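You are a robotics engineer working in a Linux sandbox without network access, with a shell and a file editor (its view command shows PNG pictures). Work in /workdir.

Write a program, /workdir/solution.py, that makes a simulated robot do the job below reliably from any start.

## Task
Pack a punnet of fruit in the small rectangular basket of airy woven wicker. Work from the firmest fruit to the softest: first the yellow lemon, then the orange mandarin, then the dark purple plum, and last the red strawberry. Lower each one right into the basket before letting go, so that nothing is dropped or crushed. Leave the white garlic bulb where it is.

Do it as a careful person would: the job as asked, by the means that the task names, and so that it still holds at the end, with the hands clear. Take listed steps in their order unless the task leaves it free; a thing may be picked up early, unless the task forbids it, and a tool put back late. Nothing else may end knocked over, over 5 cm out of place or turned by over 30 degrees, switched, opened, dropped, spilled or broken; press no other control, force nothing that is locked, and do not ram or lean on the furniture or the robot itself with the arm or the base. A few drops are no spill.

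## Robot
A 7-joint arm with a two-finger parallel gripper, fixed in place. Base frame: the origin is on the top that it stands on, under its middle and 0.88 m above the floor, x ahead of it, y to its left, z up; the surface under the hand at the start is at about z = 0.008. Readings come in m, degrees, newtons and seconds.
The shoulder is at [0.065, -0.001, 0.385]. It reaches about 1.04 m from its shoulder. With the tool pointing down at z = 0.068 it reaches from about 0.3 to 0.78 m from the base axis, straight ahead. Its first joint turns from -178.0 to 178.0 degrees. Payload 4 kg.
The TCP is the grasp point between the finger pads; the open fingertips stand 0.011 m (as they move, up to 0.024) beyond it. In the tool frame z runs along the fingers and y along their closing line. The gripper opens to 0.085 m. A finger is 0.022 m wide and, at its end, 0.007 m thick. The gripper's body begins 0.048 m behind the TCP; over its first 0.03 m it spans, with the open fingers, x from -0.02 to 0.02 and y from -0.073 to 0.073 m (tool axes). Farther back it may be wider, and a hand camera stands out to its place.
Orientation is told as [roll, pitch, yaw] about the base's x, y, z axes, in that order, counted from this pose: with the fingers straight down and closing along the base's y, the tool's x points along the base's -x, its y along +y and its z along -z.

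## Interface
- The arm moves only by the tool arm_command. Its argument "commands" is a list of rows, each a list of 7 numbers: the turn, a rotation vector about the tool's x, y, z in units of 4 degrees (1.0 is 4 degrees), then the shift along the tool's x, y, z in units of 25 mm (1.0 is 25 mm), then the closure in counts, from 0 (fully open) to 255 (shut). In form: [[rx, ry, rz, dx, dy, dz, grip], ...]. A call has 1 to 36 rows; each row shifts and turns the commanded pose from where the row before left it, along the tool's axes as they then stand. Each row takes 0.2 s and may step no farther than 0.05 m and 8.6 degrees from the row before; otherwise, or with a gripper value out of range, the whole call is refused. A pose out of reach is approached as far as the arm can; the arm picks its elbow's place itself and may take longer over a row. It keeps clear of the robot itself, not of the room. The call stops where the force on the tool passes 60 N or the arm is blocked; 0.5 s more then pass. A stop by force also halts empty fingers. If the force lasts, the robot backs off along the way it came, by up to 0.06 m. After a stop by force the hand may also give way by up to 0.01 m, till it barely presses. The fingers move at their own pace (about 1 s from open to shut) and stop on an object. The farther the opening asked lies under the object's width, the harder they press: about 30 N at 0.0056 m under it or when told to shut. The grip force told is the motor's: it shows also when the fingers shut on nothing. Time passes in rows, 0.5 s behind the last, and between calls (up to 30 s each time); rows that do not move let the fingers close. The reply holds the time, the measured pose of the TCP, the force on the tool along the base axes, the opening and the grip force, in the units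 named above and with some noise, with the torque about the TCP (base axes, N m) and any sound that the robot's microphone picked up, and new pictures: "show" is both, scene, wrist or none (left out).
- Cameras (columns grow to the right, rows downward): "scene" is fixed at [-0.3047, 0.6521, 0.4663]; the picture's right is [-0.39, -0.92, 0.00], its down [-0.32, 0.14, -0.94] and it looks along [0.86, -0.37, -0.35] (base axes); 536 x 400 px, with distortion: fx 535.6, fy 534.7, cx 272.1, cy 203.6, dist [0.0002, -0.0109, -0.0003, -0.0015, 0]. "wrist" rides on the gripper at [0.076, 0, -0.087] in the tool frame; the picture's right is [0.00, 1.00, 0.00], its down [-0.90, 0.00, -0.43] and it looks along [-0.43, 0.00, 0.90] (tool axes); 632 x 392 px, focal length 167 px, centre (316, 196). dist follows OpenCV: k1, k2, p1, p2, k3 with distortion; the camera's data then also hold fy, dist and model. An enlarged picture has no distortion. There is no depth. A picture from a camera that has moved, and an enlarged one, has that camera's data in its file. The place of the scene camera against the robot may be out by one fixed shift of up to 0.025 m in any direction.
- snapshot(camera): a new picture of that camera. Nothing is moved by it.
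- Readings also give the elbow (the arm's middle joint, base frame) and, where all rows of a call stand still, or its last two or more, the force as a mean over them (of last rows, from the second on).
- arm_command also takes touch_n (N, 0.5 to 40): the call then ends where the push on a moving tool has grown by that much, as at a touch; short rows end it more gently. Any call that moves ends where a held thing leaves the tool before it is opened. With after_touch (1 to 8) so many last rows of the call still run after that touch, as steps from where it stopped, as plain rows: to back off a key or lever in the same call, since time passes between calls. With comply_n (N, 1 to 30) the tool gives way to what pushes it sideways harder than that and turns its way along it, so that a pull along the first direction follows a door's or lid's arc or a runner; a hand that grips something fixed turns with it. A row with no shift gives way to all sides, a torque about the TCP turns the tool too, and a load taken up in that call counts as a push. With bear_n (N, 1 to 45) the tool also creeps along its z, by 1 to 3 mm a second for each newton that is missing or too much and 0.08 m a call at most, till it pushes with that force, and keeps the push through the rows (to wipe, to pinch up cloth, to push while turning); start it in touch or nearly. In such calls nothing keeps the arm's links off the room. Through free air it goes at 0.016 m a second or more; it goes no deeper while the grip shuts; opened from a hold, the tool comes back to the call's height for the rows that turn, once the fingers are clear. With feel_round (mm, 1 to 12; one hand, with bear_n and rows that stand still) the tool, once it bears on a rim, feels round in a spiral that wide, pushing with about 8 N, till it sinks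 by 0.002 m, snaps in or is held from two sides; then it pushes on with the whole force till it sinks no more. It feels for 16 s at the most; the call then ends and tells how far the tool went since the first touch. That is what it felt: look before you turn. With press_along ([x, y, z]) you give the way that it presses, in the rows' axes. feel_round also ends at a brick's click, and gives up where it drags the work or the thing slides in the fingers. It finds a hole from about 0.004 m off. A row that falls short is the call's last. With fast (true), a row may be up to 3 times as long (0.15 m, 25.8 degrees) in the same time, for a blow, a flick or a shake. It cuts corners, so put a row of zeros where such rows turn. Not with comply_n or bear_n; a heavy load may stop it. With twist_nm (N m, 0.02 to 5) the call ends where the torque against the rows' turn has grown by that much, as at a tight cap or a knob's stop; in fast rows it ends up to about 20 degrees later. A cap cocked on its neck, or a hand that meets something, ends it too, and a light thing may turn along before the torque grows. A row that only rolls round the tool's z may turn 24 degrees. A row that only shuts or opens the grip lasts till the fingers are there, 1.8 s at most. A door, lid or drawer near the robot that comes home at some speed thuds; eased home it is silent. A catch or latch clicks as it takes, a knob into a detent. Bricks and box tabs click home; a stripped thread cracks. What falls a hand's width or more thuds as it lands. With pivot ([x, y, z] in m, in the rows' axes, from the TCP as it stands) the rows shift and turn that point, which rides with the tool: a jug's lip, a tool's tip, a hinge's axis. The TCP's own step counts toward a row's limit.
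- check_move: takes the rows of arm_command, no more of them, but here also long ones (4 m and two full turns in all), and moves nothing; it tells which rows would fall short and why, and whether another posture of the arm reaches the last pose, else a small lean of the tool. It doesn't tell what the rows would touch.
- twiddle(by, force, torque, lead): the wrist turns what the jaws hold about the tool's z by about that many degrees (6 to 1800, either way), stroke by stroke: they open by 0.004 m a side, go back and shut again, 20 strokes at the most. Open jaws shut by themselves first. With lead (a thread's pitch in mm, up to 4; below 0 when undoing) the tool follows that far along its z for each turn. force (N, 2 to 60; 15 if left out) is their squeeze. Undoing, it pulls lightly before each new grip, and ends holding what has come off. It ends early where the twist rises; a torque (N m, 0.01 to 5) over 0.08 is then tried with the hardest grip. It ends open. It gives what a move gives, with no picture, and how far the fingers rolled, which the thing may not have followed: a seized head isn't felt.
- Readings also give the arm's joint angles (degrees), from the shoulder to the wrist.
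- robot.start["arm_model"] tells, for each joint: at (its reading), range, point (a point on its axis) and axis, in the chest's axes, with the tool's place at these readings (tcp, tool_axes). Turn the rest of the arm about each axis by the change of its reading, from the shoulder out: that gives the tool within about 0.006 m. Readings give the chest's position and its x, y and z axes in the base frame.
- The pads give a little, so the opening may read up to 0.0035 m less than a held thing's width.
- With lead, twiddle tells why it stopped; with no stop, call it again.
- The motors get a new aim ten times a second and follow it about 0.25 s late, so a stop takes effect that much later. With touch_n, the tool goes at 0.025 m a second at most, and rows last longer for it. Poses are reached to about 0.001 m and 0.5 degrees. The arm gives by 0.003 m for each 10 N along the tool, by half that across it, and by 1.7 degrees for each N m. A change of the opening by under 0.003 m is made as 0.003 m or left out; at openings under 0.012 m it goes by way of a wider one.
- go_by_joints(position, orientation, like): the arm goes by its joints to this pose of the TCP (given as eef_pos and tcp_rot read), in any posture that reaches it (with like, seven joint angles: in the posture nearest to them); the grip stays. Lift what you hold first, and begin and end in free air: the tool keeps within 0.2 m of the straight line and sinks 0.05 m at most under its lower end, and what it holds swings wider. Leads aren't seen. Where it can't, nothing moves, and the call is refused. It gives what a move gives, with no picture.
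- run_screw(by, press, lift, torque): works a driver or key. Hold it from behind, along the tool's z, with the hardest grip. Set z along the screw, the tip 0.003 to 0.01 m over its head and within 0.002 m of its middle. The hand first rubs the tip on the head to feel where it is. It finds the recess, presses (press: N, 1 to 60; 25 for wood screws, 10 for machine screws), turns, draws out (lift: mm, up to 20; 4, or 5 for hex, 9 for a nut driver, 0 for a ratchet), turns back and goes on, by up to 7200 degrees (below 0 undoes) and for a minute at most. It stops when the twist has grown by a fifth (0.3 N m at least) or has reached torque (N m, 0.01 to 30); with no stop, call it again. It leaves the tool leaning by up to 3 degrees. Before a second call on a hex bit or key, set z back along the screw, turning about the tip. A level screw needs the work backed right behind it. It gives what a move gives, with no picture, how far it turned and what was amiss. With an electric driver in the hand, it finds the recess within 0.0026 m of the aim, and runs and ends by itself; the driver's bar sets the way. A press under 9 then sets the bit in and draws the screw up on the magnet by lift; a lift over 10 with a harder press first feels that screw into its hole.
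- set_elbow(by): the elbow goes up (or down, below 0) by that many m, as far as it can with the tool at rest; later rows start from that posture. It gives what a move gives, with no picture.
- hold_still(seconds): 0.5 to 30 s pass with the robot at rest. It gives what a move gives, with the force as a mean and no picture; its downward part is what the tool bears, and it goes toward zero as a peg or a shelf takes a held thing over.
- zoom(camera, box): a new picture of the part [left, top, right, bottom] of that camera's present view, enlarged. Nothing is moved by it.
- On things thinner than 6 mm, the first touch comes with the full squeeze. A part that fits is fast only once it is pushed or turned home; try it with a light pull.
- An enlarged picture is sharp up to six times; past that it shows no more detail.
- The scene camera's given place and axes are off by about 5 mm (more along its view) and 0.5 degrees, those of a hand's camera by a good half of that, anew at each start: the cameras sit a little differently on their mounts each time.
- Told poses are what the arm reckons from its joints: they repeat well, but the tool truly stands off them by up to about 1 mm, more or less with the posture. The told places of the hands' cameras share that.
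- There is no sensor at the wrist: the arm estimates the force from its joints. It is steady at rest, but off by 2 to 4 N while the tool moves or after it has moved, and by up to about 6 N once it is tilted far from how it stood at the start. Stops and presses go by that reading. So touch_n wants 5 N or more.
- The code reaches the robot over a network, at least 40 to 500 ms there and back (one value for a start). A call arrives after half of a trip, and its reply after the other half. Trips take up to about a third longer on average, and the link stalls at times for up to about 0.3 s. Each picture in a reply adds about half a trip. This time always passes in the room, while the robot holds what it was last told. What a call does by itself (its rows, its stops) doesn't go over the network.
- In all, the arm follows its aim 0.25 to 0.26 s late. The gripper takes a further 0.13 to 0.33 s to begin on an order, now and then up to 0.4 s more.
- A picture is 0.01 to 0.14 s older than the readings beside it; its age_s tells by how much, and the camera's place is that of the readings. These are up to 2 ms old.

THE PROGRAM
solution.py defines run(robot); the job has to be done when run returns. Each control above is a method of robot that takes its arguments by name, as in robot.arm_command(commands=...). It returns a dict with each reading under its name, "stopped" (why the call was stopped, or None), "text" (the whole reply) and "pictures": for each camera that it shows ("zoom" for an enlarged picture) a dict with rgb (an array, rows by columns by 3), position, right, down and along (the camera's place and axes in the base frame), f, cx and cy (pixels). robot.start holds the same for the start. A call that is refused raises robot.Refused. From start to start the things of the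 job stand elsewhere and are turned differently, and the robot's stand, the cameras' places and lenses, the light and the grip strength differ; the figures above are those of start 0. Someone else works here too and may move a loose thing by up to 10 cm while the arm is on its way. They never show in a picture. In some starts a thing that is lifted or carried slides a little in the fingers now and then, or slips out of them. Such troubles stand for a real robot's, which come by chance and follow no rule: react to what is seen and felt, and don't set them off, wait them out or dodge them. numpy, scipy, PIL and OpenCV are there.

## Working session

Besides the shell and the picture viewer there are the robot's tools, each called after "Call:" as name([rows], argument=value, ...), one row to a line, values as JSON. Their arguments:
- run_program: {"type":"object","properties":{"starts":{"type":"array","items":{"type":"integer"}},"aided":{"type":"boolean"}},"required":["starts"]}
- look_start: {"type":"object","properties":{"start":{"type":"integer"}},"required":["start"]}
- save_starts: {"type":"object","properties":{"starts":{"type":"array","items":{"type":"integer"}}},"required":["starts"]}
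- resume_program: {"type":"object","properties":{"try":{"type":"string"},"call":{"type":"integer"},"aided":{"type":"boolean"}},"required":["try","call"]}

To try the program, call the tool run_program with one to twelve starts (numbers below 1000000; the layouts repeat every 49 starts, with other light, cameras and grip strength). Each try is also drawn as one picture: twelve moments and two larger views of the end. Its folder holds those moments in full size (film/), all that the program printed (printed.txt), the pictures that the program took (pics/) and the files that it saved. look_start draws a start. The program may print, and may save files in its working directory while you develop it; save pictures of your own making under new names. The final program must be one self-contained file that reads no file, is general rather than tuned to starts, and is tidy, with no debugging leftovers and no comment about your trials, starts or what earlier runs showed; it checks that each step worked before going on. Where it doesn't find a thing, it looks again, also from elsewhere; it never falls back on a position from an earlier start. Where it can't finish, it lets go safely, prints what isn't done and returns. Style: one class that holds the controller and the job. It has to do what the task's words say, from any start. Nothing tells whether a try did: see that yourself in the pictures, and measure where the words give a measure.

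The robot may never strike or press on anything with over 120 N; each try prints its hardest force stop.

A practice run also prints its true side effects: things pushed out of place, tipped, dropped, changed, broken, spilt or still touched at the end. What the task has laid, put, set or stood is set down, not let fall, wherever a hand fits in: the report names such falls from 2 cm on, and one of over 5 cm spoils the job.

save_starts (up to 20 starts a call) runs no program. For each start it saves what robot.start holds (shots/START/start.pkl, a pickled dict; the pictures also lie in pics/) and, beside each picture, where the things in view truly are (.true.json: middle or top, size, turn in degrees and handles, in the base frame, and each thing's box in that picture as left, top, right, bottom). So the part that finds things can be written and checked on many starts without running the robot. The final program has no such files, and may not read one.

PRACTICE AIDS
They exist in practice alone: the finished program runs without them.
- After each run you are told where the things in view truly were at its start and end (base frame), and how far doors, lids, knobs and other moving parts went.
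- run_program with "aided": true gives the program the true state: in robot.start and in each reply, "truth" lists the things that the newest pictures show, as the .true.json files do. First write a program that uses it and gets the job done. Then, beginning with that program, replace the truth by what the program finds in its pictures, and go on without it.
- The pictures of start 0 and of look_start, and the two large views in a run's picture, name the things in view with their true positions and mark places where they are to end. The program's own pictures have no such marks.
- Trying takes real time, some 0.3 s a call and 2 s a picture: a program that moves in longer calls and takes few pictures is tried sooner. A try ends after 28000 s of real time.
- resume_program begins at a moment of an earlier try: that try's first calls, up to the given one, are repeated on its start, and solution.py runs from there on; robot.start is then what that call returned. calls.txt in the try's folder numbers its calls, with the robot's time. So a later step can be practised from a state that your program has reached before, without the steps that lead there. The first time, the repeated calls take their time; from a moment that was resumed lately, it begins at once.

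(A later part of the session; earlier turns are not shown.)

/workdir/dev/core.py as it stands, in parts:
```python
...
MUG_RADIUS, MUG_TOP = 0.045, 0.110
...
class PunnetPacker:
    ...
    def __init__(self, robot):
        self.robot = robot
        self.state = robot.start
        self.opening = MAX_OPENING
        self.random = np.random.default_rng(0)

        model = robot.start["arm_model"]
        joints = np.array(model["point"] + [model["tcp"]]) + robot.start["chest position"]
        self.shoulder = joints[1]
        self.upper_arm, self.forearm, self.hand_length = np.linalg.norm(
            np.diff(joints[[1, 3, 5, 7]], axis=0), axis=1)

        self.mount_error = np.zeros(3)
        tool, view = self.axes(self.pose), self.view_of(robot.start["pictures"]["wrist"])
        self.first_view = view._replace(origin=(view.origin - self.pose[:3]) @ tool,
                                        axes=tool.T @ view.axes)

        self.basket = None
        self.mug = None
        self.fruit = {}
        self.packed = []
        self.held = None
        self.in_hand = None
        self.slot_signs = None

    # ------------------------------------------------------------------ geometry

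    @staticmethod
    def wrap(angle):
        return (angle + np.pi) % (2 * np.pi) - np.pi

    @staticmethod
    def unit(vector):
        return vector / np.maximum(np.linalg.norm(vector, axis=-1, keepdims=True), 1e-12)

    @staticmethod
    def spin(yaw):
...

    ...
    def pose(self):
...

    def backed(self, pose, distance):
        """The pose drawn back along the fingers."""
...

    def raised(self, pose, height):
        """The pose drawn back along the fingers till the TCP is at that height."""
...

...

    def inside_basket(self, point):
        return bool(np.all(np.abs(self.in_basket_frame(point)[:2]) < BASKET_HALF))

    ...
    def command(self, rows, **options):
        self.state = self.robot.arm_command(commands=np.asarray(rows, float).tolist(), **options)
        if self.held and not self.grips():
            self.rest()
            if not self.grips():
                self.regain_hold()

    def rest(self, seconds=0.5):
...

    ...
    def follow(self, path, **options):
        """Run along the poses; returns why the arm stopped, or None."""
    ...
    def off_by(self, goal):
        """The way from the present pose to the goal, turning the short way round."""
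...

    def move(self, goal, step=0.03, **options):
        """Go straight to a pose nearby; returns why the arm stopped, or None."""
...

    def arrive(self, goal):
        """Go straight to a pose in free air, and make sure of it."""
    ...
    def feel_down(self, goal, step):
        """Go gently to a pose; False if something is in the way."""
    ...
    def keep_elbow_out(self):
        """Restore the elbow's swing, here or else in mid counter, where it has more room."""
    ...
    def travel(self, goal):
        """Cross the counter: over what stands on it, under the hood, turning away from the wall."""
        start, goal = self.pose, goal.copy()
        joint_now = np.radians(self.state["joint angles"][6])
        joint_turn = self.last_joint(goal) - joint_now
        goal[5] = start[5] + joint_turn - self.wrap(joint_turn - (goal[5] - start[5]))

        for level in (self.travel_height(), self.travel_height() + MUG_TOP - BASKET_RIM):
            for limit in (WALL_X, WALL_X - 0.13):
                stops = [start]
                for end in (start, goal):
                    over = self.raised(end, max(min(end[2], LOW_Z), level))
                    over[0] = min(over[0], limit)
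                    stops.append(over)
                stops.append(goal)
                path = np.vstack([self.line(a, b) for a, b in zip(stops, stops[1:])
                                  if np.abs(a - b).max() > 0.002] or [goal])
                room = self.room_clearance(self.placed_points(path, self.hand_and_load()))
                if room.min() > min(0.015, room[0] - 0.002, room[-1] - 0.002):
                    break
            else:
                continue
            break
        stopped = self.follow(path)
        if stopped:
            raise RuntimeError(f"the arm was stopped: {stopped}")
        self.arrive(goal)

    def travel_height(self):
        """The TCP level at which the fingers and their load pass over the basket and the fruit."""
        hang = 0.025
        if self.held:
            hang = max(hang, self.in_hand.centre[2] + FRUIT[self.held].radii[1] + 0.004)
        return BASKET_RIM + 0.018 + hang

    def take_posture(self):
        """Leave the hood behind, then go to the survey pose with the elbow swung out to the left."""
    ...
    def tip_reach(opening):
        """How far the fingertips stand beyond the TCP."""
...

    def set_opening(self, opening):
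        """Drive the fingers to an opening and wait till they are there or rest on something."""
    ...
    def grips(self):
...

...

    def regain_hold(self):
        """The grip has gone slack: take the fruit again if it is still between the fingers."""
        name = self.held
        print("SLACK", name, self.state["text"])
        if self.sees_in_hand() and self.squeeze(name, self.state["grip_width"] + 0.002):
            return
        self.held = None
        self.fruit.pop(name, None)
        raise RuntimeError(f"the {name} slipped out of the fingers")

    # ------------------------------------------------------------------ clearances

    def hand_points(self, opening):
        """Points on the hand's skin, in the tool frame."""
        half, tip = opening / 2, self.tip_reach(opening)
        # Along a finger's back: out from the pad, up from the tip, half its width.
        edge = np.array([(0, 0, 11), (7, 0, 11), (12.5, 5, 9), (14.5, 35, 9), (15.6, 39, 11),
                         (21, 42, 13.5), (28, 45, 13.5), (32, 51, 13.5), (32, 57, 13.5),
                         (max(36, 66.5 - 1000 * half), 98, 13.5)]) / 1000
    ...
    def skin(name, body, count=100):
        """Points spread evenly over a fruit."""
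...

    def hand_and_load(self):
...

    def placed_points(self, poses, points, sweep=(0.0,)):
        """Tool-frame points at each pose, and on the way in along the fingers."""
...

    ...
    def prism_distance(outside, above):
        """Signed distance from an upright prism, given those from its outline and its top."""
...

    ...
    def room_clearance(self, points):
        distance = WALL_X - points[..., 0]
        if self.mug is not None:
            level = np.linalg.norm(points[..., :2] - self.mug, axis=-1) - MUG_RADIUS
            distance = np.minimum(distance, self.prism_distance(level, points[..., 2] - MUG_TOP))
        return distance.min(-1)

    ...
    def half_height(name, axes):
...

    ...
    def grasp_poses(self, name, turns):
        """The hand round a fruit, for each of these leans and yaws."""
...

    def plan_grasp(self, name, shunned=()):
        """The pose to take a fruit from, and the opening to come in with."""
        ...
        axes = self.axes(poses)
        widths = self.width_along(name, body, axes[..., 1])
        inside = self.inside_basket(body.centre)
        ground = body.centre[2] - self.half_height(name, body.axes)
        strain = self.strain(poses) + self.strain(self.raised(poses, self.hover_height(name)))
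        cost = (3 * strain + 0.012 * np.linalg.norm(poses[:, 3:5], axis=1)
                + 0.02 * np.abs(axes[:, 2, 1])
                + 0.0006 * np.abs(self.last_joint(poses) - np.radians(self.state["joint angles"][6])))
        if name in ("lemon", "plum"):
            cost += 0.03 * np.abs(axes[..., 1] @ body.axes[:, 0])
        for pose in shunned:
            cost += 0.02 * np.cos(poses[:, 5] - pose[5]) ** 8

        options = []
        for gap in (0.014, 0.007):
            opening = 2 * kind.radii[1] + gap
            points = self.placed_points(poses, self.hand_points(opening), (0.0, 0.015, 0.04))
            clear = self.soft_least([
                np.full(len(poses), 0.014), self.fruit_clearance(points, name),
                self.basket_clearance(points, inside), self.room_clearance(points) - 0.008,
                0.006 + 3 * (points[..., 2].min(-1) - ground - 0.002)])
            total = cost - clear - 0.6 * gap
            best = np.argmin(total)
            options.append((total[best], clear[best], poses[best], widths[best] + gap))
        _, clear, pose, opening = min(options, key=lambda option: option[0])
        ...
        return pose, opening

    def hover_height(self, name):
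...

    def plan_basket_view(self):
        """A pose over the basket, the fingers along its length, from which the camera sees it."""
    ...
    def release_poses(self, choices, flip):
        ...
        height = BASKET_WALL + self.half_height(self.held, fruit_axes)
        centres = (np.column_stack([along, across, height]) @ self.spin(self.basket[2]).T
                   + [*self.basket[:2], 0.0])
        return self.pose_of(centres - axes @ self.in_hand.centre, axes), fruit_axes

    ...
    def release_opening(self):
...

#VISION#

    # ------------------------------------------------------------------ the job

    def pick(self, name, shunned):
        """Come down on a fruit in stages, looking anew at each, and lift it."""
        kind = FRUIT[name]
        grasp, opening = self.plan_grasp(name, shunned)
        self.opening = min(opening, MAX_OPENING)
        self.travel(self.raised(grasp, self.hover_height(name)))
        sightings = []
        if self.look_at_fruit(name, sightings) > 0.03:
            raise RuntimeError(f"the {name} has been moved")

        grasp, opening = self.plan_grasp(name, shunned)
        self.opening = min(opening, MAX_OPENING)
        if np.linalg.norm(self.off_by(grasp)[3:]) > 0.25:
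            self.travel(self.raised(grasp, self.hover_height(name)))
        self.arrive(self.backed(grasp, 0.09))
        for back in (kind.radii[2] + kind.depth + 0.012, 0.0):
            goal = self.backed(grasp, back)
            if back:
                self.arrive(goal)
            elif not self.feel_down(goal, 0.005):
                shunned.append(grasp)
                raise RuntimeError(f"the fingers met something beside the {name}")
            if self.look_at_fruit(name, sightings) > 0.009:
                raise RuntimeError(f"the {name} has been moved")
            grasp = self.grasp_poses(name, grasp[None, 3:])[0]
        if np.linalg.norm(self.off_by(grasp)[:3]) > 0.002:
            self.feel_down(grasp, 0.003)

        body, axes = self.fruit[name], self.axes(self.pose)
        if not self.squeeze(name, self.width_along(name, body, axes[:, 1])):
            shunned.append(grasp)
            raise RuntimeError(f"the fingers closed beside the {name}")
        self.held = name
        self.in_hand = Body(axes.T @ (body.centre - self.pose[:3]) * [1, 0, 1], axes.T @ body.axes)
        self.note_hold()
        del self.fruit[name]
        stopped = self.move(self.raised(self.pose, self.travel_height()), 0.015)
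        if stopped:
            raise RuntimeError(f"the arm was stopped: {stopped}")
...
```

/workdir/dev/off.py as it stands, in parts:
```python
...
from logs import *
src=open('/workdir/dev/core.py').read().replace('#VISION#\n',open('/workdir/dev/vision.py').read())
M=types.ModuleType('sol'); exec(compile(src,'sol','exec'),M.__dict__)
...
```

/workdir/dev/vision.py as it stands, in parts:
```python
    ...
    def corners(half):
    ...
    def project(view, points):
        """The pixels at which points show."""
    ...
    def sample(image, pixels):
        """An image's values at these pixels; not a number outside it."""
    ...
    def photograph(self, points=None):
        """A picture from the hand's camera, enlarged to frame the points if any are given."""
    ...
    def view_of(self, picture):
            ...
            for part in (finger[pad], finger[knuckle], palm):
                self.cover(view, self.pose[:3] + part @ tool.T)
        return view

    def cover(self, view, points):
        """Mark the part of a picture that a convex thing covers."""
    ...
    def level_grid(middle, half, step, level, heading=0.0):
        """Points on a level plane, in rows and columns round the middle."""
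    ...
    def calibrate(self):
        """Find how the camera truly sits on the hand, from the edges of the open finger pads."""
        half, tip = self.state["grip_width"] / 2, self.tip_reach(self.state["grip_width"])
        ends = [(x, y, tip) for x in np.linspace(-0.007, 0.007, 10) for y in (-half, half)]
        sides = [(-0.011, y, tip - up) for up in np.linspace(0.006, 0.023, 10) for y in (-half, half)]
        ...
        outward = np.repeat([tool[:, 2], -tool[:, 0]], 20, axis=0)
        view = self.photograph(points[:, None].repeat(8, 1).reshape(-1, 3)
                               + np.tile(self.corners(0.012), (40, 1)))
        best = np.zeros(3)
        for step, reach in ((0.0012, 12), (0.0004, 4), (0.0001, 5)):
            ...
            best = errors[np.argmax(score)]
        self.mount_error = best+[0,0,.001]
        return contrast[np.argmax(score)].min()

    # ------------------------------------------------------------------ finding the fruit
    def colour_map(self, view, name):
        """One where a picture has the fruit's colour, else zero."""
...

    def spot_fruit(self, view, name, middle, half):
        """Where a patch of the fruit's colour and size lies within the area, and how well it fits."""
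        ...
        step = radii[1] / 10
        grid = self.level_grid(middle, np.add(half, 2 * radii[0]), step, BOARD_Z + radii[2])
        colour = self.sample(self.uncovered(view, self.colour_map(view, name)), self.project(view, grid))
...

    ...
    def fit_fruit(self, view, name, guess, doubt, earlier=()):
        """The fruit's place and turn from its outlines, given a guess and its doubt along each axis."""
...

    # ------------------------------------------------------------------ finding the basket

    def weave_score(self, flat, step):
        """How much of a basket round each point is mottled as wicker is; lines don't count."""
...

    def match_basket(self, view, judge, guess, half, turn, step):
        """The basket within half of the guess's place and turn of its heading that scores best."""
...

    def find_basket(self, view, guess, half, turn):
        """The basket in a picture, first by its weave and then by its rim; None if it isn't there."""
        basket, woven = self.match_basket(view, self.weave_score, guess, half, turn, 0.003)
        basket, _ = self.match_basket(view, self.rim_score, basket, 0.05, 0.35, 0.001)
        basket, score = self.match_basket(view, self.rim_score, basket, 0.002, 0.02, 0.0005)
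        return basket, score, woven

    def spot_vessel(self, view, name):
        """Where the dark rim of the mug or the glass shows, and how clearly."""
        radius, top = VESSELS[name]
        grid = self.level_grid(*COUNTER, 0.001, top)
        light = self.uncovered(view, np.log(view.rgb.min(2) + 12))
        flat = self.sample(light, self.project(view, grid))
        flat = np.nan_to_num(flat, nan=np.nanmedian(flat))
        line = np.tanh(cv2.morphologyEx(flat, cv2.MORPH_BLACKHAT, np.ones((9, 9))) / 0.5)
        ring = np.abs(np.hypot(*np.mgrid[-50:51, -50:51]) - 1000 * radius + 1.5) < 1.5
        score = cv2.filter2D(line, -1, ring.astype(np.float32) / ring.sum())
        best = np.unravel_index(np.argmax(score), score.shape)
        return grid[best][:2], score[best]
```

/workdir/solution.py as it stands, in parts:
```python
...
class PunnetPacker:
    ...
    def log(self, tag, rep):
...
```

```bash
cd /workdir; cp dev/core.py dev/core_aided.py; cp dev/vision.py dev/vision_old.py; cat > dev/prog.py <<'E'
"""Pack a lemon, a mandarin, a plum and a strawberry into a wicker basket, firmest first.

A pose is a 6-vector: the TCP's place (m), the hand's lean (a level rotation vector, rad)
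and its yaw (rad). A basket is (x, y, heading). All places are in the base frame.
"""
from collections import namedtuple

import cv2
import numpy as np
from scipy.optimize import least_squares
from scipy.spatial.transform import Rotation

# radii: half length, width and height (m); outline: the ellipsoid that looks most like it (m);
# hues: ranges of its colours (deg), which have at least that saturation;
# depth: how far the fingertips reach past its middle (m);
# under: how far under its width the jaws are asked to close (m). Much more would crush it; with
# much less the jaws take it for empty air and push through with all their force;
# slot: its place along and across the basket (m), and the hand's turn, roll and pitch there (deg).
Kind = namedtuple("Kind", "radii outline hues saturation depth under slot")
Body = namedtuple("Body", "centre axes")
Post = namedtuple("Post", "centre radius top")
View = namedtuple("View", "rgb origin axes focal centre covered")

FRUIT = {
    "lemon": Kind(np.array([0.0425, 0.029, 0.028]), np.array([0.0385, 0.0275, 0.027]),
                  [(34, 62)], 0.55, 0.013, 0.007, (-0.072, 0.0, 0, -17, 0)),
    "mandarin": Kind(np.array([0.031, 0.031, 0.023]), np.array([0.0303, 0.0303, 0.0275]),
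                     [(10, 31)], 0.6, 0.011, 0.007, (0.064, -0.014, 0, 13, 0)),
    "plum": Kind(np.array([0.0255, 0.024, 0.0265]), np.array([0.0247, 0.0232, 0.0275]),
                 [(255, 355)], 0.35, 0.013, 0.0075, (0.005, 0.020, 14, 0, 6)),
    "strawberry": Kind(np.array([0.0145, 0.013, 0.0135]), np.array([0.0136, 0.0124, 0.0142]),
                       [(-8, 11), (60, 140)], 0.5, 0.009, 0.0053, (-0.006, -0.025, 0, 0, 0)),
}

BASKET_HALF = np.array([0.125, 0.055])
BASKET_CORNER = 0.015
BASKET_WALL = 0.004
BASKET_RIM = 0.070
VESSELS = {"mug": (0.036, 0.108), "glass": (0.022, 0.063)}  # the rim's radius and level

# The fixed kitchen: the counter's middle and half size, the drainboard's level, the back wall,
# and the highest TCP level at which the arm passes under the hood over the corner, with its
# elbow swung out to the left by so much.
COUNTER, COUNTER_HALF = np.array([0.43, 0.42]), np.array([0.29, 0.40])
BOARD_Z = 0.008
WALL_X = 0.724
LOW_Z = 0.17
SWING = np.radians(68)

STAGE = np.array([0.27, 0.43, 0.32])
SURVEY = np.array([0.45, 0.37, 0.38, 0.0, 0.0, np.pi])
SURVEY_JOINTS = np.array([77.0, 53.0, 86.0, 67.0, -53.0, 101.0, -8.0])
SURVEY_SHIFTS = [(0.0, 0.0, 0.0), (-0.11, 0.02, -0.03), (0.0, 0.17, -0.08), (-0.1, 0.18, -0.1)]
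MAX_OPENING = 0.085
DOWN = np.diag([-1.0, 1.0, -1.0])
UP = np.array([0.0, 0.0, 1.0])


class PunnetPacker:
    """The robot's controller and the packing job. A step that goes wrong raises RuntimeError."""

    def __init__(self, robot):
        self.robot = robot
        self.state = robot.start
        self.opening = MAX_OPENING
        self.random = np.random.default_rng(0)

        model = robot.start["arm_model"]
        joints = np.array(model["point"] + [model["tcp"]]) + robot.start["chest position"]
        self.shoulder = joints[1]
        self.upper_arm, self.forearm, self.hand_length = np.linalg.norm(
            np.diff(joints[[1, 3, 5, 7]], axis=0), axis=1)

        self.basket = None
        self.slot_signs = None
        self.posts = {}
        self.fruit = {}
        self.packed = []
        self.held = None
        self.in_hand = None
        self.shown_in_hand = None
        self.taken_from = None

        self.mount_error = np.zeros(3)
        tool, view = self.axes(self.pose), self.view_of(robot.start["pictures"]["wrist"])
        self.tool_view = view._replace(origin=(view.origin - self.pose[:3]) @ tool,
                                       axes=tool.T @ view.axes)

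E
python3 - <<'E'
import re
core=open('/workdir/dev/core.py').read(); vis=open('/workdir/dev/vision.py').read()
def cut(s,a,b): return s[s.index(a):s.index(b)]
mid=cut(core,'    # ------------------------------------------------------------------ geometry','#VISION#')
def rep(s,a,b):
    assert a in s,a
    return s.replace(a,b)
mid=rep(mid,'''        if self.held and not self.grips():
            self.rest()
            if not self.grips():
                self.regain_hold()
''','''        if self.held and (self.state["stopped"] or not self.grips()):
            self.rest()
            self.confirm_hold()
''')
mid=rep(mid,cut(mid,'        for level in (self.travel_height()','    def travel_height'),'''        paths = [self.path_over(start, goal, self.travel_height() + extra, WALL_X - off_wall)
                 for extra in (0.0, VESSELS["mug"][1] - BASKET_RIM) for off_wall in (0.0, 0.13)]
        stopped = self.follow(next(filter(self.is_free, paths), paths[-1]))
        if stopped:
            raise RuntimeError(f"the arm was stopped: {stopped}")
        self.arrive(goal)

    def path_over(self, start, goal, level, farthest):
        stops = [start]
        for end in (start, goal):
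            over = self.raised(end, max(min(end[2], LOW_Z), level))
            over[0] = min(over[0], farthest)
            stops.append(over)
        stops.append(goal)
        return np.vstack([self.line(a, b) for a, b in zip(stops, stops[1:])
                          if np.abs(a - b).max() > 0.002] or [goal])

    def is_free(self, path):
        room = self.room_clearance(self.placed_points(path, self.hand_and_load()))
        return room.min() > min(0.015, room[0] - 0.002, room[-1] - 0.002)

''')
mid=rep(mid,cut(mid,'    def regain_hold','    # ------------------------------------------------------------------ clearances'),'''    def confirm_hold(self):
        """Make sure that the fruit is still in the hand, by feel or else by sight."""
        if not self.grips() and self.see_hold() is None:
            name, self.held = self.held, None
            self.rest(1.5)
            raise RuntimeError(f"the {name} slipped out of the fingers")

''')
mid=rep(mid,'''        if self.mug is not None:
            level = np.linalg.norm(points[..., :2] - self.mug, axis=-1) - MUG_RADIUS
            distance = np.minimum(distance, self.prism_distance(level, points[..., 2] - MUG_TOP))
''','''        for post in self.posts.values():
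            level = np.linalg.norm(points[..., :2] - post.centre, axis=-1) - post.radius
            distance = np.minimum(distance, self.prism_distance(level, points[..., 2] - post.top))
''')
mid=rep(mid,'''        if name in ("lemon", "plum"):
            cost += 0.03 * np.abs(axes[..., 1] @ body.axes[:, 0])
''','''        cost += {"lemon": 0.03, "plum": 0.03}.get(name, 0.0) * np.abs(axes[..., 1] @ body.axes[:, 0])
''')
mid=rep(mid,'total = cost - clear - 0.6 * gap','total = cost - clear + 6 * np.maximum(0.002 - clear, 0.0) - 0.6 * gap')
a=vis.index('    def find_basket'); 
vis=vis[:a]
vis=rep(vis,'self.first_view','self.tool_view')
vis=rep(vis,'''                self.cover(view, self.pose[:3] + part @ tool.T)
        return view
''','''                self.cover(view, self.pose[:3] + part @ tool.T)
        return view
''')
vis=rep(vis,'''        view = self.photograph(points[:, None].repeat(8, 1).reshape(-1, 3)
                               + np.tile(self.corners(0.012), (40, 1)))
''','''        view = self.photograph(np.vstack([points + corner for corner in self.corners(0.012)]))
''')
vis=rep(vis,'''        self.mount_error = best+[0,0,.001]
        return contrast[np.argmax(score)].min()
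''','''        sharp = contrast[np.argmax(score)].min() > 1.5
        if sharp:
            self.mount_error += best
        return sharp
''')
vis=rep(vis,'''        half, tip = self.state["grip_width"] / 2, self.tip_reach(self.state["grip_width"])
''','''        half, tip = self.state["grip_width"] / 2, self.tip_reach(self.state["grip_width"])
''')
vis=rep(vis,'''    def match_basket(self, view, judge''','''    def match_basket(self, view, judge''')
vis=rep(vis,'''
    # ------------------------------------------------------------------ finding the basket
''','''
    def find_fruit(self, view, name, middle, half, level=BOARD_Z):
        """The fruit lying at that level within an area of a picture, or None."""
        guess, colour = self.spot_fruit(view, name, middle, half, level)
        if colour < 0.2:
            return None
        body, _, sharpness = self.fit_fruit(view, name, guess, [0.02, 0.02, 0.0003])
        return body if sharpness > 0.45 and colour * sharpness > 0.22 else None

    def notice_fruit(self, view, names, middle, half, level=BOARD_Z):
        """Update those of these fruits that show in an area, and tell which ones do."""
        view, seen = view._replace(covered=view.covered.copy()), []
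        for name in names:
            body = self.find_fruit(view, name, middle, half, level)
            if body is not None:
                self.fruit[name] = body
                self.cover(view, self.skin(name, body))
                seen.append(name)
        return seen

    def look_at_fruit(self, name, outlines):
        """Measure a fruit anew, adding to its outlines; returns how far it has moved."""
        old, reach = self.fruit[name], FRUIT[name].radii[0] + 0.02
        level = old.centre[2] - FRUIT[name].radii[2]
        view = self.photograph(old.centre + self.corners(reach))
        body = self.find_fruit(view, name, old.centre, reach, level)
        if body is None:
            del self.fruit[name]
            raise RuntimeError(f"the {name} is not where it was")
        moved = np.linalg.norm(body.centre - old.centre)
        if moved > 0.005:
            outlines.clear()
        fitted, outline, _ = self.fit_fruit(view, name, body, [0.02, 0.02, 0.01], outlines)
        if not outlines or abs(fitted.centre[2] - body.centre[2]) < 0.0055:
            fitted, outline, _ = self.fit_fruit(view, name, body, [0.02, 0.02, 0.0003], outlines)
        self.fruit[name] = fitted
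        outlines.append(outline)
        return moved

    def measured_width(self, name, outline):
        """A fruit's width between the pads, from its outline as seen from here."""
        kind, centre = FRUIT[name], self.fruit[name].centre
        starts, rays = np.hsplit(outline[outline[:, 6] > 0.5, :6], 2)
        edge = starts + rays * np.sum((centre - starts) * rays, 1, keepdims=True)
        across = np.sort(edge @ self.axes(self.pose)[:, 1])
        width = across[-2] - across[1] + 2 * (kind.radii[1] - kind.outline[1])
        return np.clip(width, 2 * kind.radii[1], 2 * kind.radii.max())

    def see_hold(self):
        """Where the held fruit shows, in the tool frame; None if it doesn't."""
        guess = self.held_body()
        view = self.photograph(guess.centre + self.corners(FRUIT[self.held].radii[0] + 0.012))
        body, _, sharpness = self.fit_fruit(view, self.held, guess, [0.005] * 3)
        return (body.centre - self.pose[:3]) @ self.axes(self.pose) if sharpness > 0.3 else None

    def track_slide(self):
        """Allow for the fruit having slid in the fingers; returns by how much it has."""
        shown = self.see_hold()
        if shown is None:
            return 0.0
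        slide = (shown - self.shown_in_hand) * [1, 0, 1]
        if np.linalg.norm(slide) < 0.003:
            return 0.0
        self.in_hand = Body(self.in_hand.centre + slide, self.in_hand.axes)
        self.shown_in_hand = shown
        return np.linalg.norm(slide)

    # ------------------------------------------------------------------ finding the basket
''')
vis=rep(vis,'def spot_fruit(self, view, name, middle, half):','def spot_fruit(self, view, name, middle, half, level):')
vis=rep(vis,'self.level_grid(middle, np.add(half, 2 * radii[0]), step, BOARD_Z + radii[2])','self.level_grid(middle, np.ones(2) * half + 2 * radii[0], step, level + radii[2])')
vis+='''    def find_basket(self, view, guess, half, turn):
        """The basket in a picture, first by its weave and then by its rim, and its rim's score."""
        basket, woven = self.match_basket(view, self.weave_score, guess, half, turn, 0.003)
        basket, _ = self.match_basket(view, self.rim_score, basket, 0.05, 0.35, 0.001)
        basket, score = self.match_basket(view, self.rim_score, basket, 0.002, 0.02, 0.0005)
        return basket, score * (woven > 0.38)

    def sight_basket(self):
        """A picture of the basket from here, and its place: the old one unless another fits better."""
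        box = self.corners([*(BASKET_HALF + 0.03), BASKET_RIM / 2]) + UP * BASKET_RIM / 2
        view = self.without_load(self.photograph(self.from_basket_frame(box)))
        near, near_score = self.match_basket(view, self.rim_score, self.basket, 0.003, 0.02, 0.0005)
        far, far_score = self.find_basket(view, self.basket, 0.11, 0.6)
        if max(near_score, far_score) < 0.33:
            return view, None
        return view, far if far_score > 1.15 * near_score else near

    def set_basket(self, basket):
        """Note the basket's place; what is packed in it goes along."""
        if self.basket is not None:
            basket[2] -= np.pi * np.round((basket[2] - self.basket[2]) / np.pi)
            turn = self.spin(basket[2] - self.basket[2])
            for name in self.packed:
                body = self.fruit[name]
                centre = turn @ (body.centre - [*self.basket[:2], 0.0]) + [*basket[:2], 0.0]
                self.fruit[name] = Body(centre, turn @ body.axes)
        self.basket = basket

    def notice_contents(self, view, names):
        """Update those of these fruits that show in the basket, and tell which ones do."""
        mouth = view._replace(covered=np.zeros_like(view.covered))
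        rim = self.corners([*(BASKET_HALF - 0.007), 0.0]) + UP * BASKET_RIM
        self.cover(mouth, self.from_basket_frame(rim))
        view = view._replace(covered=view.covered | (1 - mouth.covered))
        return self.notice_fruit(view, names, self.basket, BASKET_HALF[0], BASKET_WALL)

    # ------------------------------------------------------------------ surveying the counter

    def notice_vessels(self, view):
        """Find the mug and the glass by their dark rims, and the mug's handle by its red."""
        for name, (radius, top) in VESSELS.items():
            grid = self.level_grid(COUNTER, COUNTER_HALF, 0.001, top)
            pixels = self.project(view, grid)
            flat = self.sample(self.uncovered(view, np.log(view.rgb.min(2) + 12)), pixels)
            flat = np.nan_to_num(flat, nan=np.nanmedian(flat))
            line = np.tanh(cv2.morphologyEx(flat, cv2.MORPH_BLACKHAT, np.ones((9, 9))) / 0.5)
            ring = np.abs(np.hypot(*np.mgrid[-50:51, -50:51]) - 1000 * radius + 1.5) < 1.5
            score = cv2.filter2D(line, -1, ring.astype(np.float32) / ring.sum())
            centre = grid[np.unravel_index(np.argmax(score), score.shape)][:2]
            if score.max() < 0.48:
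                continue
            self.posts[name] = Post(centre, radius + 0.003, top + 0.002)
            offsets = grid[..., :2] - centre
            red = self.sample(self.colour_map(view, "strawberry"), pixels) > 0.5
            handle = red & (np.abs(np.linalg.norm(offsets, axis=-1) - radius - 0.018) < 0.012)
            if name == "mug" and handle.sum() > 30:
                way = self.unit(np.median(offsets[handle], axis=0))
                self.posts["handle"] = Post(centre + (radius + 0.018) * way, 0.019, top)
            for post in self.posts.values():
                self.cover(view, self.corners([post.radius, post.radius, 0.0]) + [*post.centre, post.top])

    def survey(self, wanted):
        """Look over the counter, from place after place till the basket and these fruits are seen."""
        missing = {"basket", *wanted}
        for shift in SURVEY_SHIFTS:
            self.travel(SURVEY + [*shift, 0.0, 0.0, 0.0])
            counter = self.corners([*COUNTER_HALF + [0.0, 0.08], 0.0]) + [*COUNTER - [0.0, 0.08], 0.03]
            view = self.without_load(self.photograph(counter))
            basket, score = self.find_basket(view, np.r_[COUNTER, 0.0], COUNTER_HALF, np.pi / 2)
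            if "basket" in missing and score > 0.28:
                self.set_basket(basket)
                missing.remove("basket")
            if self.basket is None:
                continue
            unheld = [name for name in FRUIT if name != self.held]
            inside = self.notice_contents(view, unheld) if self.taken_from is not None else []
            box = self.corners([*BASKET_HALF, 0.0]) + UP * BASKET_RIM
            self.cover(view, self.from_basket_frame(box))
            if not any(shift):
                self.notice_vessels(view)
            loose = [name for name in unheld if name not in inside]
            missing -= {*inside, *self.notice_fruit(view, loose, COUNTER, COUNTER_HALF)}
            if not missing:
                break
        return missing

'''
vis=rep(vis,'''    @staticmethod
    def uncovered''','''    def without_load(self, view):
        if self.held:
            self.cover(view, self.skin(self.held, self.held_body()))
        return view

    @staticmethod
    def uncovered''')
mid=rep(mid,'''    def inside_basket(''','''    def from_basket_frame(self, points):
        return points @ self.spin(self.basket[2]).T + [*self.basket[:2], 0.0]

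    def inside_basket(''')
mid=rep(mid,'''        centres = (np.column_stack([along, across, height]) @ self.spin(self.basket[2]).T
                   + [*self.basket[:2], 0.0])
''','''        centres = self.from_basket_frame(np.column_stack([along, across, height]))
''')
job='''    # ------------------------------------------------------------------ the job

    def prepare(self):
        """Take the working posture, and calibrate the camera against the bright counter."""
        self.take_posture()
        self.set_opening(MAX_OPENING)
        for shift in SURVEY_SHIFTS:
            self.arrive(self.raised(SURVEY + [*shift, 0.0, 0.0, 0.0], 0.24))
            if self.calibrate():
                return

    def hover(self, name, shunned):
        """Go over a fruit, with the fingers set for it; returns the pose to take it from."""
        grasp, opening = self.plan_grasp(name, shunned)
        self.opening = min(opening, MAX_OPENING)
        self.travel(self.raised(grasp, self.hover_height(name)))
        return grasp

    def pick(self, name, shunned):
        """Come down on a fruit in stages, looking anew at each, and lift it."""
        kind, outlines = FRUIT[name], []
        grasp = self.hover(name, shunned)
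        loose = [other for other in FRUIT if other not in self.packed]
        expected = self.fruit[name].centre
        self.notice_fruit(self.photograph(), loose, expected, 0.13)
        if np.linalg.norm(self.fruit[name].centre - expected) > 0.02:
            grasp = self.hover(name, shunned)
        for _ in range(3):
            self.look_at_fruit(name, outlines)
            before, grasp = grasp, self.hover(name, shunned)
            if abs(self.wrap(grasp[5] - before[5])) < 0.3:
                break

        for back in (kind.radii[2] + kind.depth + 0.012, 0.0, 0.0, 0.0):
            if back:
                self.arrive(self.backed(grasp, back))
            elif not self.feel_down(grasp, 0.005):
                shunned.append(grasp)
                raise RuntimeError(f"the fingers met something beside the {name}")
            moved = self.look_at_fruit(name, outlines)
            if moved > 0.008:
                raise RuntimeError(f"the {name} has moved")
            grasp = self.grasp_poses(name, grasp[None, 3:])[0]
            if not back and np.linalg.norm(self.off_by(grasp)[:3]) < 0.0025:
                break

        body, axes = self.fruit[name], self.axes(self.pose)
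        if not self.squeeze(name, self.measured_width(name, outlines[-1])):
            shunned.append(grasp)
            self.set_opening(self.opening + 0.018)
            raise RuntimeError(f"the fingers closed beside the {name}")
        del self.fruit[name]
        self.held, self.taken_from = name, self.pose
        self.in_hand = Body((body.centre - self.pose[:3]) @ axes * [1, 0, 1], axes.T @ body.axes)
        shown = self.see_hold()
        self.shown_in_hand = self.in_hand.centre if shown is None else shown
        stopped = self.move(self.raised(self.pose, self.travel_height()), 0.015)
        if stopped:
            raise RuntimeError(f"the arm was stopped: {stopped}")

    def view_basket(self, names):
        """Go over the basket, following it if it was moved; tells which of these fruits lie in it."""
        for _ in range(5):
            self.keep_elbow_out()
            self.travel(self.plan_basket_view())
            view, basket = self.sight_basket()
            if basket is None:
                self.survey([])
                continue
            moved = np.linalg.norm(basket[:2] - self.basket[:2])
            self.set_basket(basket)
            if moved < 0.008:
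                return self.notice_contents(view, names)
        raise RuntimeError("the basket was not found at rest")

    def place(self):
        """Lower the held fruit onto the basket's floor and let go."""
        name = self.held
        self.view_basket(self.packed)
        if self.slot_signs is None:
            ahead = self.spin(self.basket[2])[0]
            self.slot_signs = (1 if ahead[0] < 0 else -1, 1 if ahead[1] > 0 else -1)
        self.track_slide()
        release, _ = self.plan_release()
        self.arrive(self.raised(release, self.travel_height()))
        _, basket = self.sight_basket()
        if basket is None or np.linalg.norm(basket[:2] - self.basket[:2]) > 0.005:
            raise RuntimeError("the basket has moved")
        if self.track_slide():
            release, _ = self.plan_release()
            self.arrive(self.raised(release, self.travel_height()))

        if self.feel_down(self.backed(release, 0.012), 0.005):
            self.feel_down(self.backed(self.pose, -self.gap_below()), 0.002)
        if self.gap_below() > 0.015:
            raise RuntimeError(f"the {name} met something on its way down")
        self.let_go()

    def held_body(self):
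        axes = self.axes(self.pose)
        return Body(self.pose[:3] + axes @ self.in_hand.centre, axes @ self.in_hand.axes)

    def gap_below(self, ground=BASKET_WALL):
        """How far the hand can go along the fingers till the fruit or a fingertip is down."""
        body = self.held_body()
        tips = self.placed_points(self.pose[None], self.hand_points(self.opening))[0, :, 2].min()
        lowest = min(body.centre[2] - self.half_height(self.held, body.axes), tips - 0.001)
        return (lowest - ground) / -self.axes(self.pose)[2, 2]

    def let_go(self):
        self.fruit[self.held] = self.held_body()
        opening, self.held = self.release_opening(), None
        self.set_opening(opening)
        if self.state["grasp_force"] > 1.0:
            self.set_opening(opening + 0.004)
        self.move(self.backed(self.pose, 0.03), 0.008)
        self.withdraw()

    def withdraw(self):
        """Draw the hand back along the fingers till it is above everything."""
        if self.pose[2] < self.travel_height() - 0.003:
            self.move(self.raised(self.pose, self.travel_height()), 0.02)

    def put_back(self):
        """Set the held fruit down where it was taken from."""
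        self.travel(self.raised(self.taken_from, self.travel_height()))
        self.feel_down(self.backed(self.pose, -self.gap_below(BOARD_Z)), 0.004)
        self.let_go()

    def locate(self, name):
        """Find a fruit that has got away: from where the hand is, or else from high up."""
        view = self.photograph()
        if name in self.notice_contents(view, self.packed + [name]):
            return
        self.cover(view, self.from_basket_frame(self.corners([*BASKET_HALF, 0.0]) + UP * BASKET_RIM))
        loose = [other for other in FRUIT if other not in self.packed]
        if name not in self.notice_fruit(view, loose, self.pose, 0.2) and name in self.survey([name]):
            raise LookupError(f"the {name} is nowhere to be seen")

    def pack(self, name):
        """Get one fruit into the basket, starting afresh after each setback."""
        shunned = []
        for _ in range(10):
            try:
                self.withdraw()
                if not self.held and name not in self.fruit:
                    self.locate(name)
                if self.held or not self.inside_basket(self.fruit[name].centre):
                    if not self.held:
                        self.pick(name, shunned)
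                    self.place()
                if name not in self.view_basket(self.packed + [name]):
                    self.survey([name])
                if self.inside_basket(self.fruit[name].centre):
                    self.packed.append(name)
                    return
            except (RuntimeError, self.robot.Refused) as setback:
                print(f"{name}: {setback}")
        raise RuntimeError(f"the {name} could not be packed")

    def stand_clear(self):
        self.withdraw()
        if self.held:
            self.put_back()
        self.travel(np.r_[SURVEY[:2], 0.2, 0.0, 0.0, self.pose[5]])

    def run(self):
        troubles = (RuntimeError, LookupError, self.robot.Refused)
        try:
            self.prepare()
            if "basket" in self.survey(FRUIT):
                raise LookupError("the basket is nowhere to be seen")
            for name in FRUIT:
                self.pack(name)
        except troubles as trouble:
            print(f"Stopped: {trouble}")
        try:
            self.stand_clear()
        except troubles as trouble:
            print(f"The hand is not clear: {trouble}")
        left = [name for name in FRUIT if name not in self.packed]
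        print(f"Not packed: {', '.join(left)}" if left else "All four fruits are in the basket.")


def run(robot):
    PunnetPacker(robot).run()
'''
open('/workdir/dev/prog.py','a').write(mid+vis+job)
E
cat > dev/probe.py <<'E'
import pickle as _pk
class _Probe(PunnetPacker):
    """Development only: logs pictures and compares estimates with the truth when it is given."""
    truth = {}
    def view_of(self, picture):
        import sys
        if hasattr(self, "tool_view"):
            self.truth = {t["name"]: t for t in self.robot.last.get("truth", [])}
            p = dict(picture); p["png"] = cv2.imencode(".png", p.pop("rgb"))[1]
            with open("log.pkl", "ab") as f:
                _pk.dump(dict(tag=sys._getframe(2).f_code.co_name, pic=p, truth=list(self.truth.values()), pose=self.pose, held=self.held, in_hand=self.in_hand and tuple(self.in_hand), opening=self.opening,
                              mount=self.mount_error.copy(), basket=self.basket, fruit={k: tuple(v) for k, v in self.fruit.items()}, packed=list(self.packed),
                              state={k: v for k, v in self.state.items() if k not in ("pictures", "text", "truth")}), f)
        return super().view_of(picture)
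    def note(self, *a):
        with open("trace.txt", "a") as f: print("   ##", *a, file=f)
    def err(self, name, centre):
        t = self.truth.get(name)
        return None if t is None else ((centre - t["centre"][:len(centre)]) * 1000).round(1).tolist()
    def calibrate(self):
        r = super().calibrate(); self.note("cal", r, (self.mount_error * 1000).round(1)); return r
    def survey(self, wanted):
        r = super().survey(wanted); self.note("survey", r, self.basket, self.posts, {n: self.err(n, b.centre) for n, b in self.fruit.items()}); return r
    def look_at_fruit(self, name, outlines):
        r = super().look_at_fruit(name, outlines); b = self.fruit[name]; t = self.truth.get(name)
        self.note("look", name, round(1000 * r, 1), self.err(name, b.centre), t and round((np.degrees(np.arctan2(b.axes[1, 0], b.axes[0, 0])) - t["yaw"] + 90) % 180 - 90)); return r
    def squeeze(self, name, width):
        r = super().squeeze(name, width); self.note("squeeze", name, round(1000 * width, 1), self.state["grip_width"], self.state["grasp_force"]); return r
    def track_slide(self):
        r = super().track_slide(); self.note("hold", self.held, round(1000 * r, 1), self.err(self.held, self.held_body().centre), self.state["grasp_force"])
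        if r: print("slid", self.held, round(1000 * r, 1), self.err(self.held, self.held_body().centre))
        return r
    def view_basket(self, names):
        r = super().view_basket(names); self.note("basket", self.err("condiment basket", self.basket[:2]), {n: self.err(n, self.fruit[n].centre) if n in r else "UNSEEN" for n in names})
        if len(r) < len(names): print("unseen", set(names) - set(r), self.held)
        return r
    def plan_release(self):
        r = super().plan_release(); self.note("room", self.held, round(1000 * r[1], 1))
        if r[1] < 0.002: print("tight", self.held, round(1000 * r[1], 1))
        return r

class _Traced:
    def __init__(self, robot):
        self._robot, self.start, self.Refused, self._n = robot, robot.start, robot.Refused, 0
    def __getattr__(self, name):
        def call(**o):
            self._n += 1
            s = self.last = getattr(self._robot, name)(**o)
            rows = o.get("commands")
            arg = {k: v for k, v in o.items() if k != "commands"}
            with open("trace.txt", "a") as f:
                if "eef_pos" in s:
                    extra = [l for l in s["text"].split("\n") if not l.startswith(("time", "eef", "tcp", "force", "wrist_t", "grip_w", "grasp_f", "joint", "elbow", "chest"))]
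                    print(self._n, s["time"], name[:4], (len(rows), rows[-1][6]) if rows else "", arg, s["eef_pos"], s["tcp_rot"], "j7", s["joint angles"][6], "F", s["force"], "w", s["grip_width"], s["grasp_force"], extra, file=f)
                else:
                    print(self._n, name, arg, file=f)
            return s
        return call

def run(robot):
    _Probe(_Traced(robot)).run()
E
cat > dev/build.py <<'E'
import sys
s=open('/workdir/dev/prog.py').read()
for extra in sys.argv[1:]: s+='\n\n'+open(extra).read()
open('/workdir/solution.py','w').write(s)
E
python3 dev/build.py dev/probe.py; python3 -c "import solution"; wc -l dev/prog.py
```

```text
1132 dev/prog.py
```

Call:
run_program(starts=[49,62], aided=true)

```text
start 49: the program ran to its end; ended at 157 s after 119 calls; force stops 0; side effects: none; picture: runs/023_start49/film.png
truly, at the start (base frame, m): lemon middle [0.405, 0.503, 0.036], turned 131.0 degrees; condiment basket middle [0.565, 0.173, 0.035], turned -157.0 degrees; mandarin middle [0.435, 0.642, 0.031], turned 16.0 degrees; plum middle [0.287, 0.554, 0.035], turned 84.0 degrees; strawberry middle [0.318, 0.356, 0.021], turned 24.0 degrees; red mug middle [0.619, 0.395, 0.058], turned -60.0 degrees; garlic middle [0.3, 0.23, 0.023], turned -90.0 degrees; small glass middle [0.62, 0.5, 0.036], turned -90.0 degrees
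truly, at the end (base frame, m): lemon middle [0.624, 0.202, 0.032], turned 121.0 degrees; condiment basket middle [0.565, 0.173, 0.035], turned -157.0 degrees; mandarin middle [0.496, 0.161, 0.027], turned -114.0 degrees; plum middle [0.571, 0.15, 0.031], turned -33.0 degrees; strawberry middle [0.558, 0.196, 0.017], turned 15.0 degrees; red mug middle [0.619, 0.395, 0.058], turned -60.0 degrees; small glass middle [0.62, 0.5, 0.036], turned -90.0 degrees; garlic middle [0.3, 0.23, 0.023], turned -90.0 degrees
truly, parts that move: toaster lever slides from 0 (shut) to 76 (open) mm: -0 at the start, -0 to -0 on the way, -0 at the end; tap spout turns from -10 (shut) to 70 (open) degrees: 0 at the start, 0 to 0 on the way, 0 at the end
All four fruits are in the basket.

start 62: the program ran to its end; ended at 183 s after 125 calls; force stops 0; side effects: none; picture: runs/023_start62/film.png
truly, at the start (base frame, m): lemon middle [0.41, 0.353, 0.036], turned -147.0 degrees; condiment basket middle [0.662, 0.12, 0.035], turned -90.0 degrees; mandarin middle [0.458, 0.506, 0.031], turned -79.0 degrees; plum middle [0.377, 0.442, 0.035], turned 95.0 degrees; strawberry middle [0.377, 0.564, 0.021], turned 146.0 degrees; toaster lever middle [0.359, -0.187, 0.157], slid to -0.0 (shut 0.0, open 0.076); toaster middle [0.379, -0.163, 0.125], turned -40.0 degrees; garlic middle [0.3, 0.23, 0.023], turned -90.0 degrees; toaster board middle [0.365, -0.18, 0.015], turned -130.0 degrees; large serving tray middle [0.534, -0.334, 0.175], turned -135.0 degrees
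truly, at the end (base frame, m): lemon middle [0.667, 0.192, 0.032], turned 8.0 degrees; condiment basket middle [0.662, 0.12, 0.035], turned -90.0 degrees; mandarin middle [0.65, 0.051, 0.027], turned -140.0 degrees; plum middle [0.676, 0.111, 0.03], turned 39.0 degrees; strawberry middle [0.633, 0.118, 0.017], turned 76.0 degrees; red mug middle [0.619, 0.395, 0.058], turned -60.0 degrees; garlic middle [0.3, 0.23, 0.023], turned -90.0 degrees; small glass middle [0.62, 0.5, 0.036], turned -90.0 degrees
truly, parts that move: toaster lever slides from 0 (shut) to 76 (open) mm: -0 at the start, -0 to -0 on the way, -0 at the end
unseen {'lemon'} None
All four fruits are in the basket.
```

```bash
cd /workdir; grep '##' runs/023_start62/trace.txt | cut -c1-330; echo; grep '##' runs/023_start49/trace.txt | grep -v 'hold\|basket'| cut -c1-130
```

```text
   ## cal True [-1.4 -4.2 -2.5]
   ## survey set() [0.661      0.117      1.57079633] {'mug': Post(centre=array([0.61 , 0.408]), radius=0.039, top=0.11), 'handle': Post(centre=array([0.6325669 , 0.35894152]), radius=0.019, top=0.108), 'glass': Post(centre=array([0.621, 0.497]), radius=0.024999999999999998, top=0.065)} {'lemon': [-2.0, -1.4, -0.0], 'mandarin': 
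   ## look lemon 0.2 [-1.7, -1.9, 0.3] -3
   ## look lemon 0.3 [-1.6, -1.8, 0.7] -2
   ## look lemon 1.4 [-1.2, -1.6, 1.2] -2
   ## squeeze lemon 58.0 0.0548 10.9
   ## basket [1.5, -2.5] {}
   ## hold lemon 0.0 [2.0, -0.8, 1.3] 10.8
   ## room lemon 5.6
   ## hold lemon 0.0 [2.2, -0.4, 1.6] 10.9
   ## basket [2.0, -2.5] {'lemon': [9.4, 9.6, 0.0]}
   ## look mandarin 0.7 [1.1, -0.6, 0.2] -47
   ## look mandarin 0.5 [0.9, -0.9, 0.5] -40
   ## look mandarin 1.5 [0.8, -1.4, 0.8] -52
   ## squeeze mandarin 62.0 0.0592 11.1
   ## basket [1.5, -2.0] {'lemon': [9.6, 10.1, -0.0]}
   ## hold mandarin 0.0 [-0.9, -0.3, 0.5] 11.2
   ## room mandarin 7.8
   ## hold mandarin 0.0 [-0.8, 0.4, 0.8] 11.2
   ## basket [2.0, -2.5] {'lemon': [9.3, 10.1, -0.0], 'mandarin': [0.6, -1.1, -0.0]}
   ## look plum 0.6 [1.3, -1.9, -0.7] -29
   ## look plum 0.3 [1.4, -1.9, -0.7] -30
   ## look plum 0.5 [1.5, -1.9, -0.6] -33
   ## squeeze plum 48.0 0.0436 8.0
   ## basket [1.5, -2.0] {'lemon': [10.0, 10.2, 0.0], 'mandarin': [0.8, -0.7, -0.0]}
   ## hold plum 0.0 [-0.3, -0.2, -0.0] 7.8
   ## room plum 6.6
   ## hold plum 0.0 [-0.5, -0.3, -0.3] 7.5
   ## basket [2.0, -2.0] {'lemon': 'UNSEEN', 'mandarin': [0.9, -1.2, -0.0], 'plum': [-1.0, -2.3, 0.4]}
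   ## look strawberry 0.2 [1.4, -1.0, 0.5] -14
   ## look strawberry 0.1 [1.4, -1.1, 0.6] -15
   ## look strawberry 0.5 [1.4, -1.2, 0.6] -16
   ## squeeze strawberry 28.1 0.0264 8.4
   ## basket [2.0, -2.5] {'lemon': [9.4, 9.7, 0.0], 'mandarin': [1.1, -1.3, -0.0], 'plum': [-0.6, -2.2, 0.4]}
   ## hold strawberry 0.0 [-0.0, -1.0, 0.6] 8.7
   ## room strawberry 4.7
   ## hold strawberry 0.0 [-0.2, -0.9, -0.1] 8.3
   ## basket [2.5, -2.0] {'lemon': [10.4, 10.5, 0.0], 'mandarin': [1.0, -1.0, -0.0], 'plum': [-1.2, -2.0, 0.4], 'strawberry': [0.9, -1.7, 0.5]}

   ## cal True [1.9 0.  1.6]
   ## survey set() [0.56324587 0.17150584 0.40899913] {'mug': Post(centre=array([0.61 , 0.408]), radius=0.039, top=0.11), 'handle'
   ## look lemon 0.5 [-1.1, 2.6, 0.3] -2
   ## look lemon 0.4 [-1.1, 2.3, 0.8] -2
   ## look lemon 1.4 [-0.7, 1.8, 1.3] -2
   ## squeeze lemon 58.0 0.0553 11.3
   ## room lemon 6.5
   ## look mandarin 0.2 [-0.4, -1.3, 0.0] 45
   ## look mandarin 0.2 [-0.4, -1.3, 0.2] 50
   ## look mandarin 1.4 [-0.2, -1.1, 0.4] 49
   ## squeeze mandarin 62.0 0.0588 10.7
   ## room mandarin 8.1
   ## look plum 0.1 [0.1, -0.9, -0.4] -25
   ## look plum 0.7 [-0.0, -1.0, -0.2] -17
   ## look plum 0.1 [0.0, -1.0, 0.0] -13
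   ## look plum 2.0 [0.2, -0.6, 0.2] -10
   ## squeeze plum 48.0 0.043 8.6
   ## room plum 7.7
   ## look strawberry 0.4 [0.2, -0.3, 0.5] -5
   ## look strawberry 0.4 [0.4, -0.4, 0.5] -4
   ## look strawberry 0.4 [0.4, -0.5, 0.5] 0
   ## squeeze strawberry 28.9 0.0269 9.0
   ## room strawberry 6.0
```

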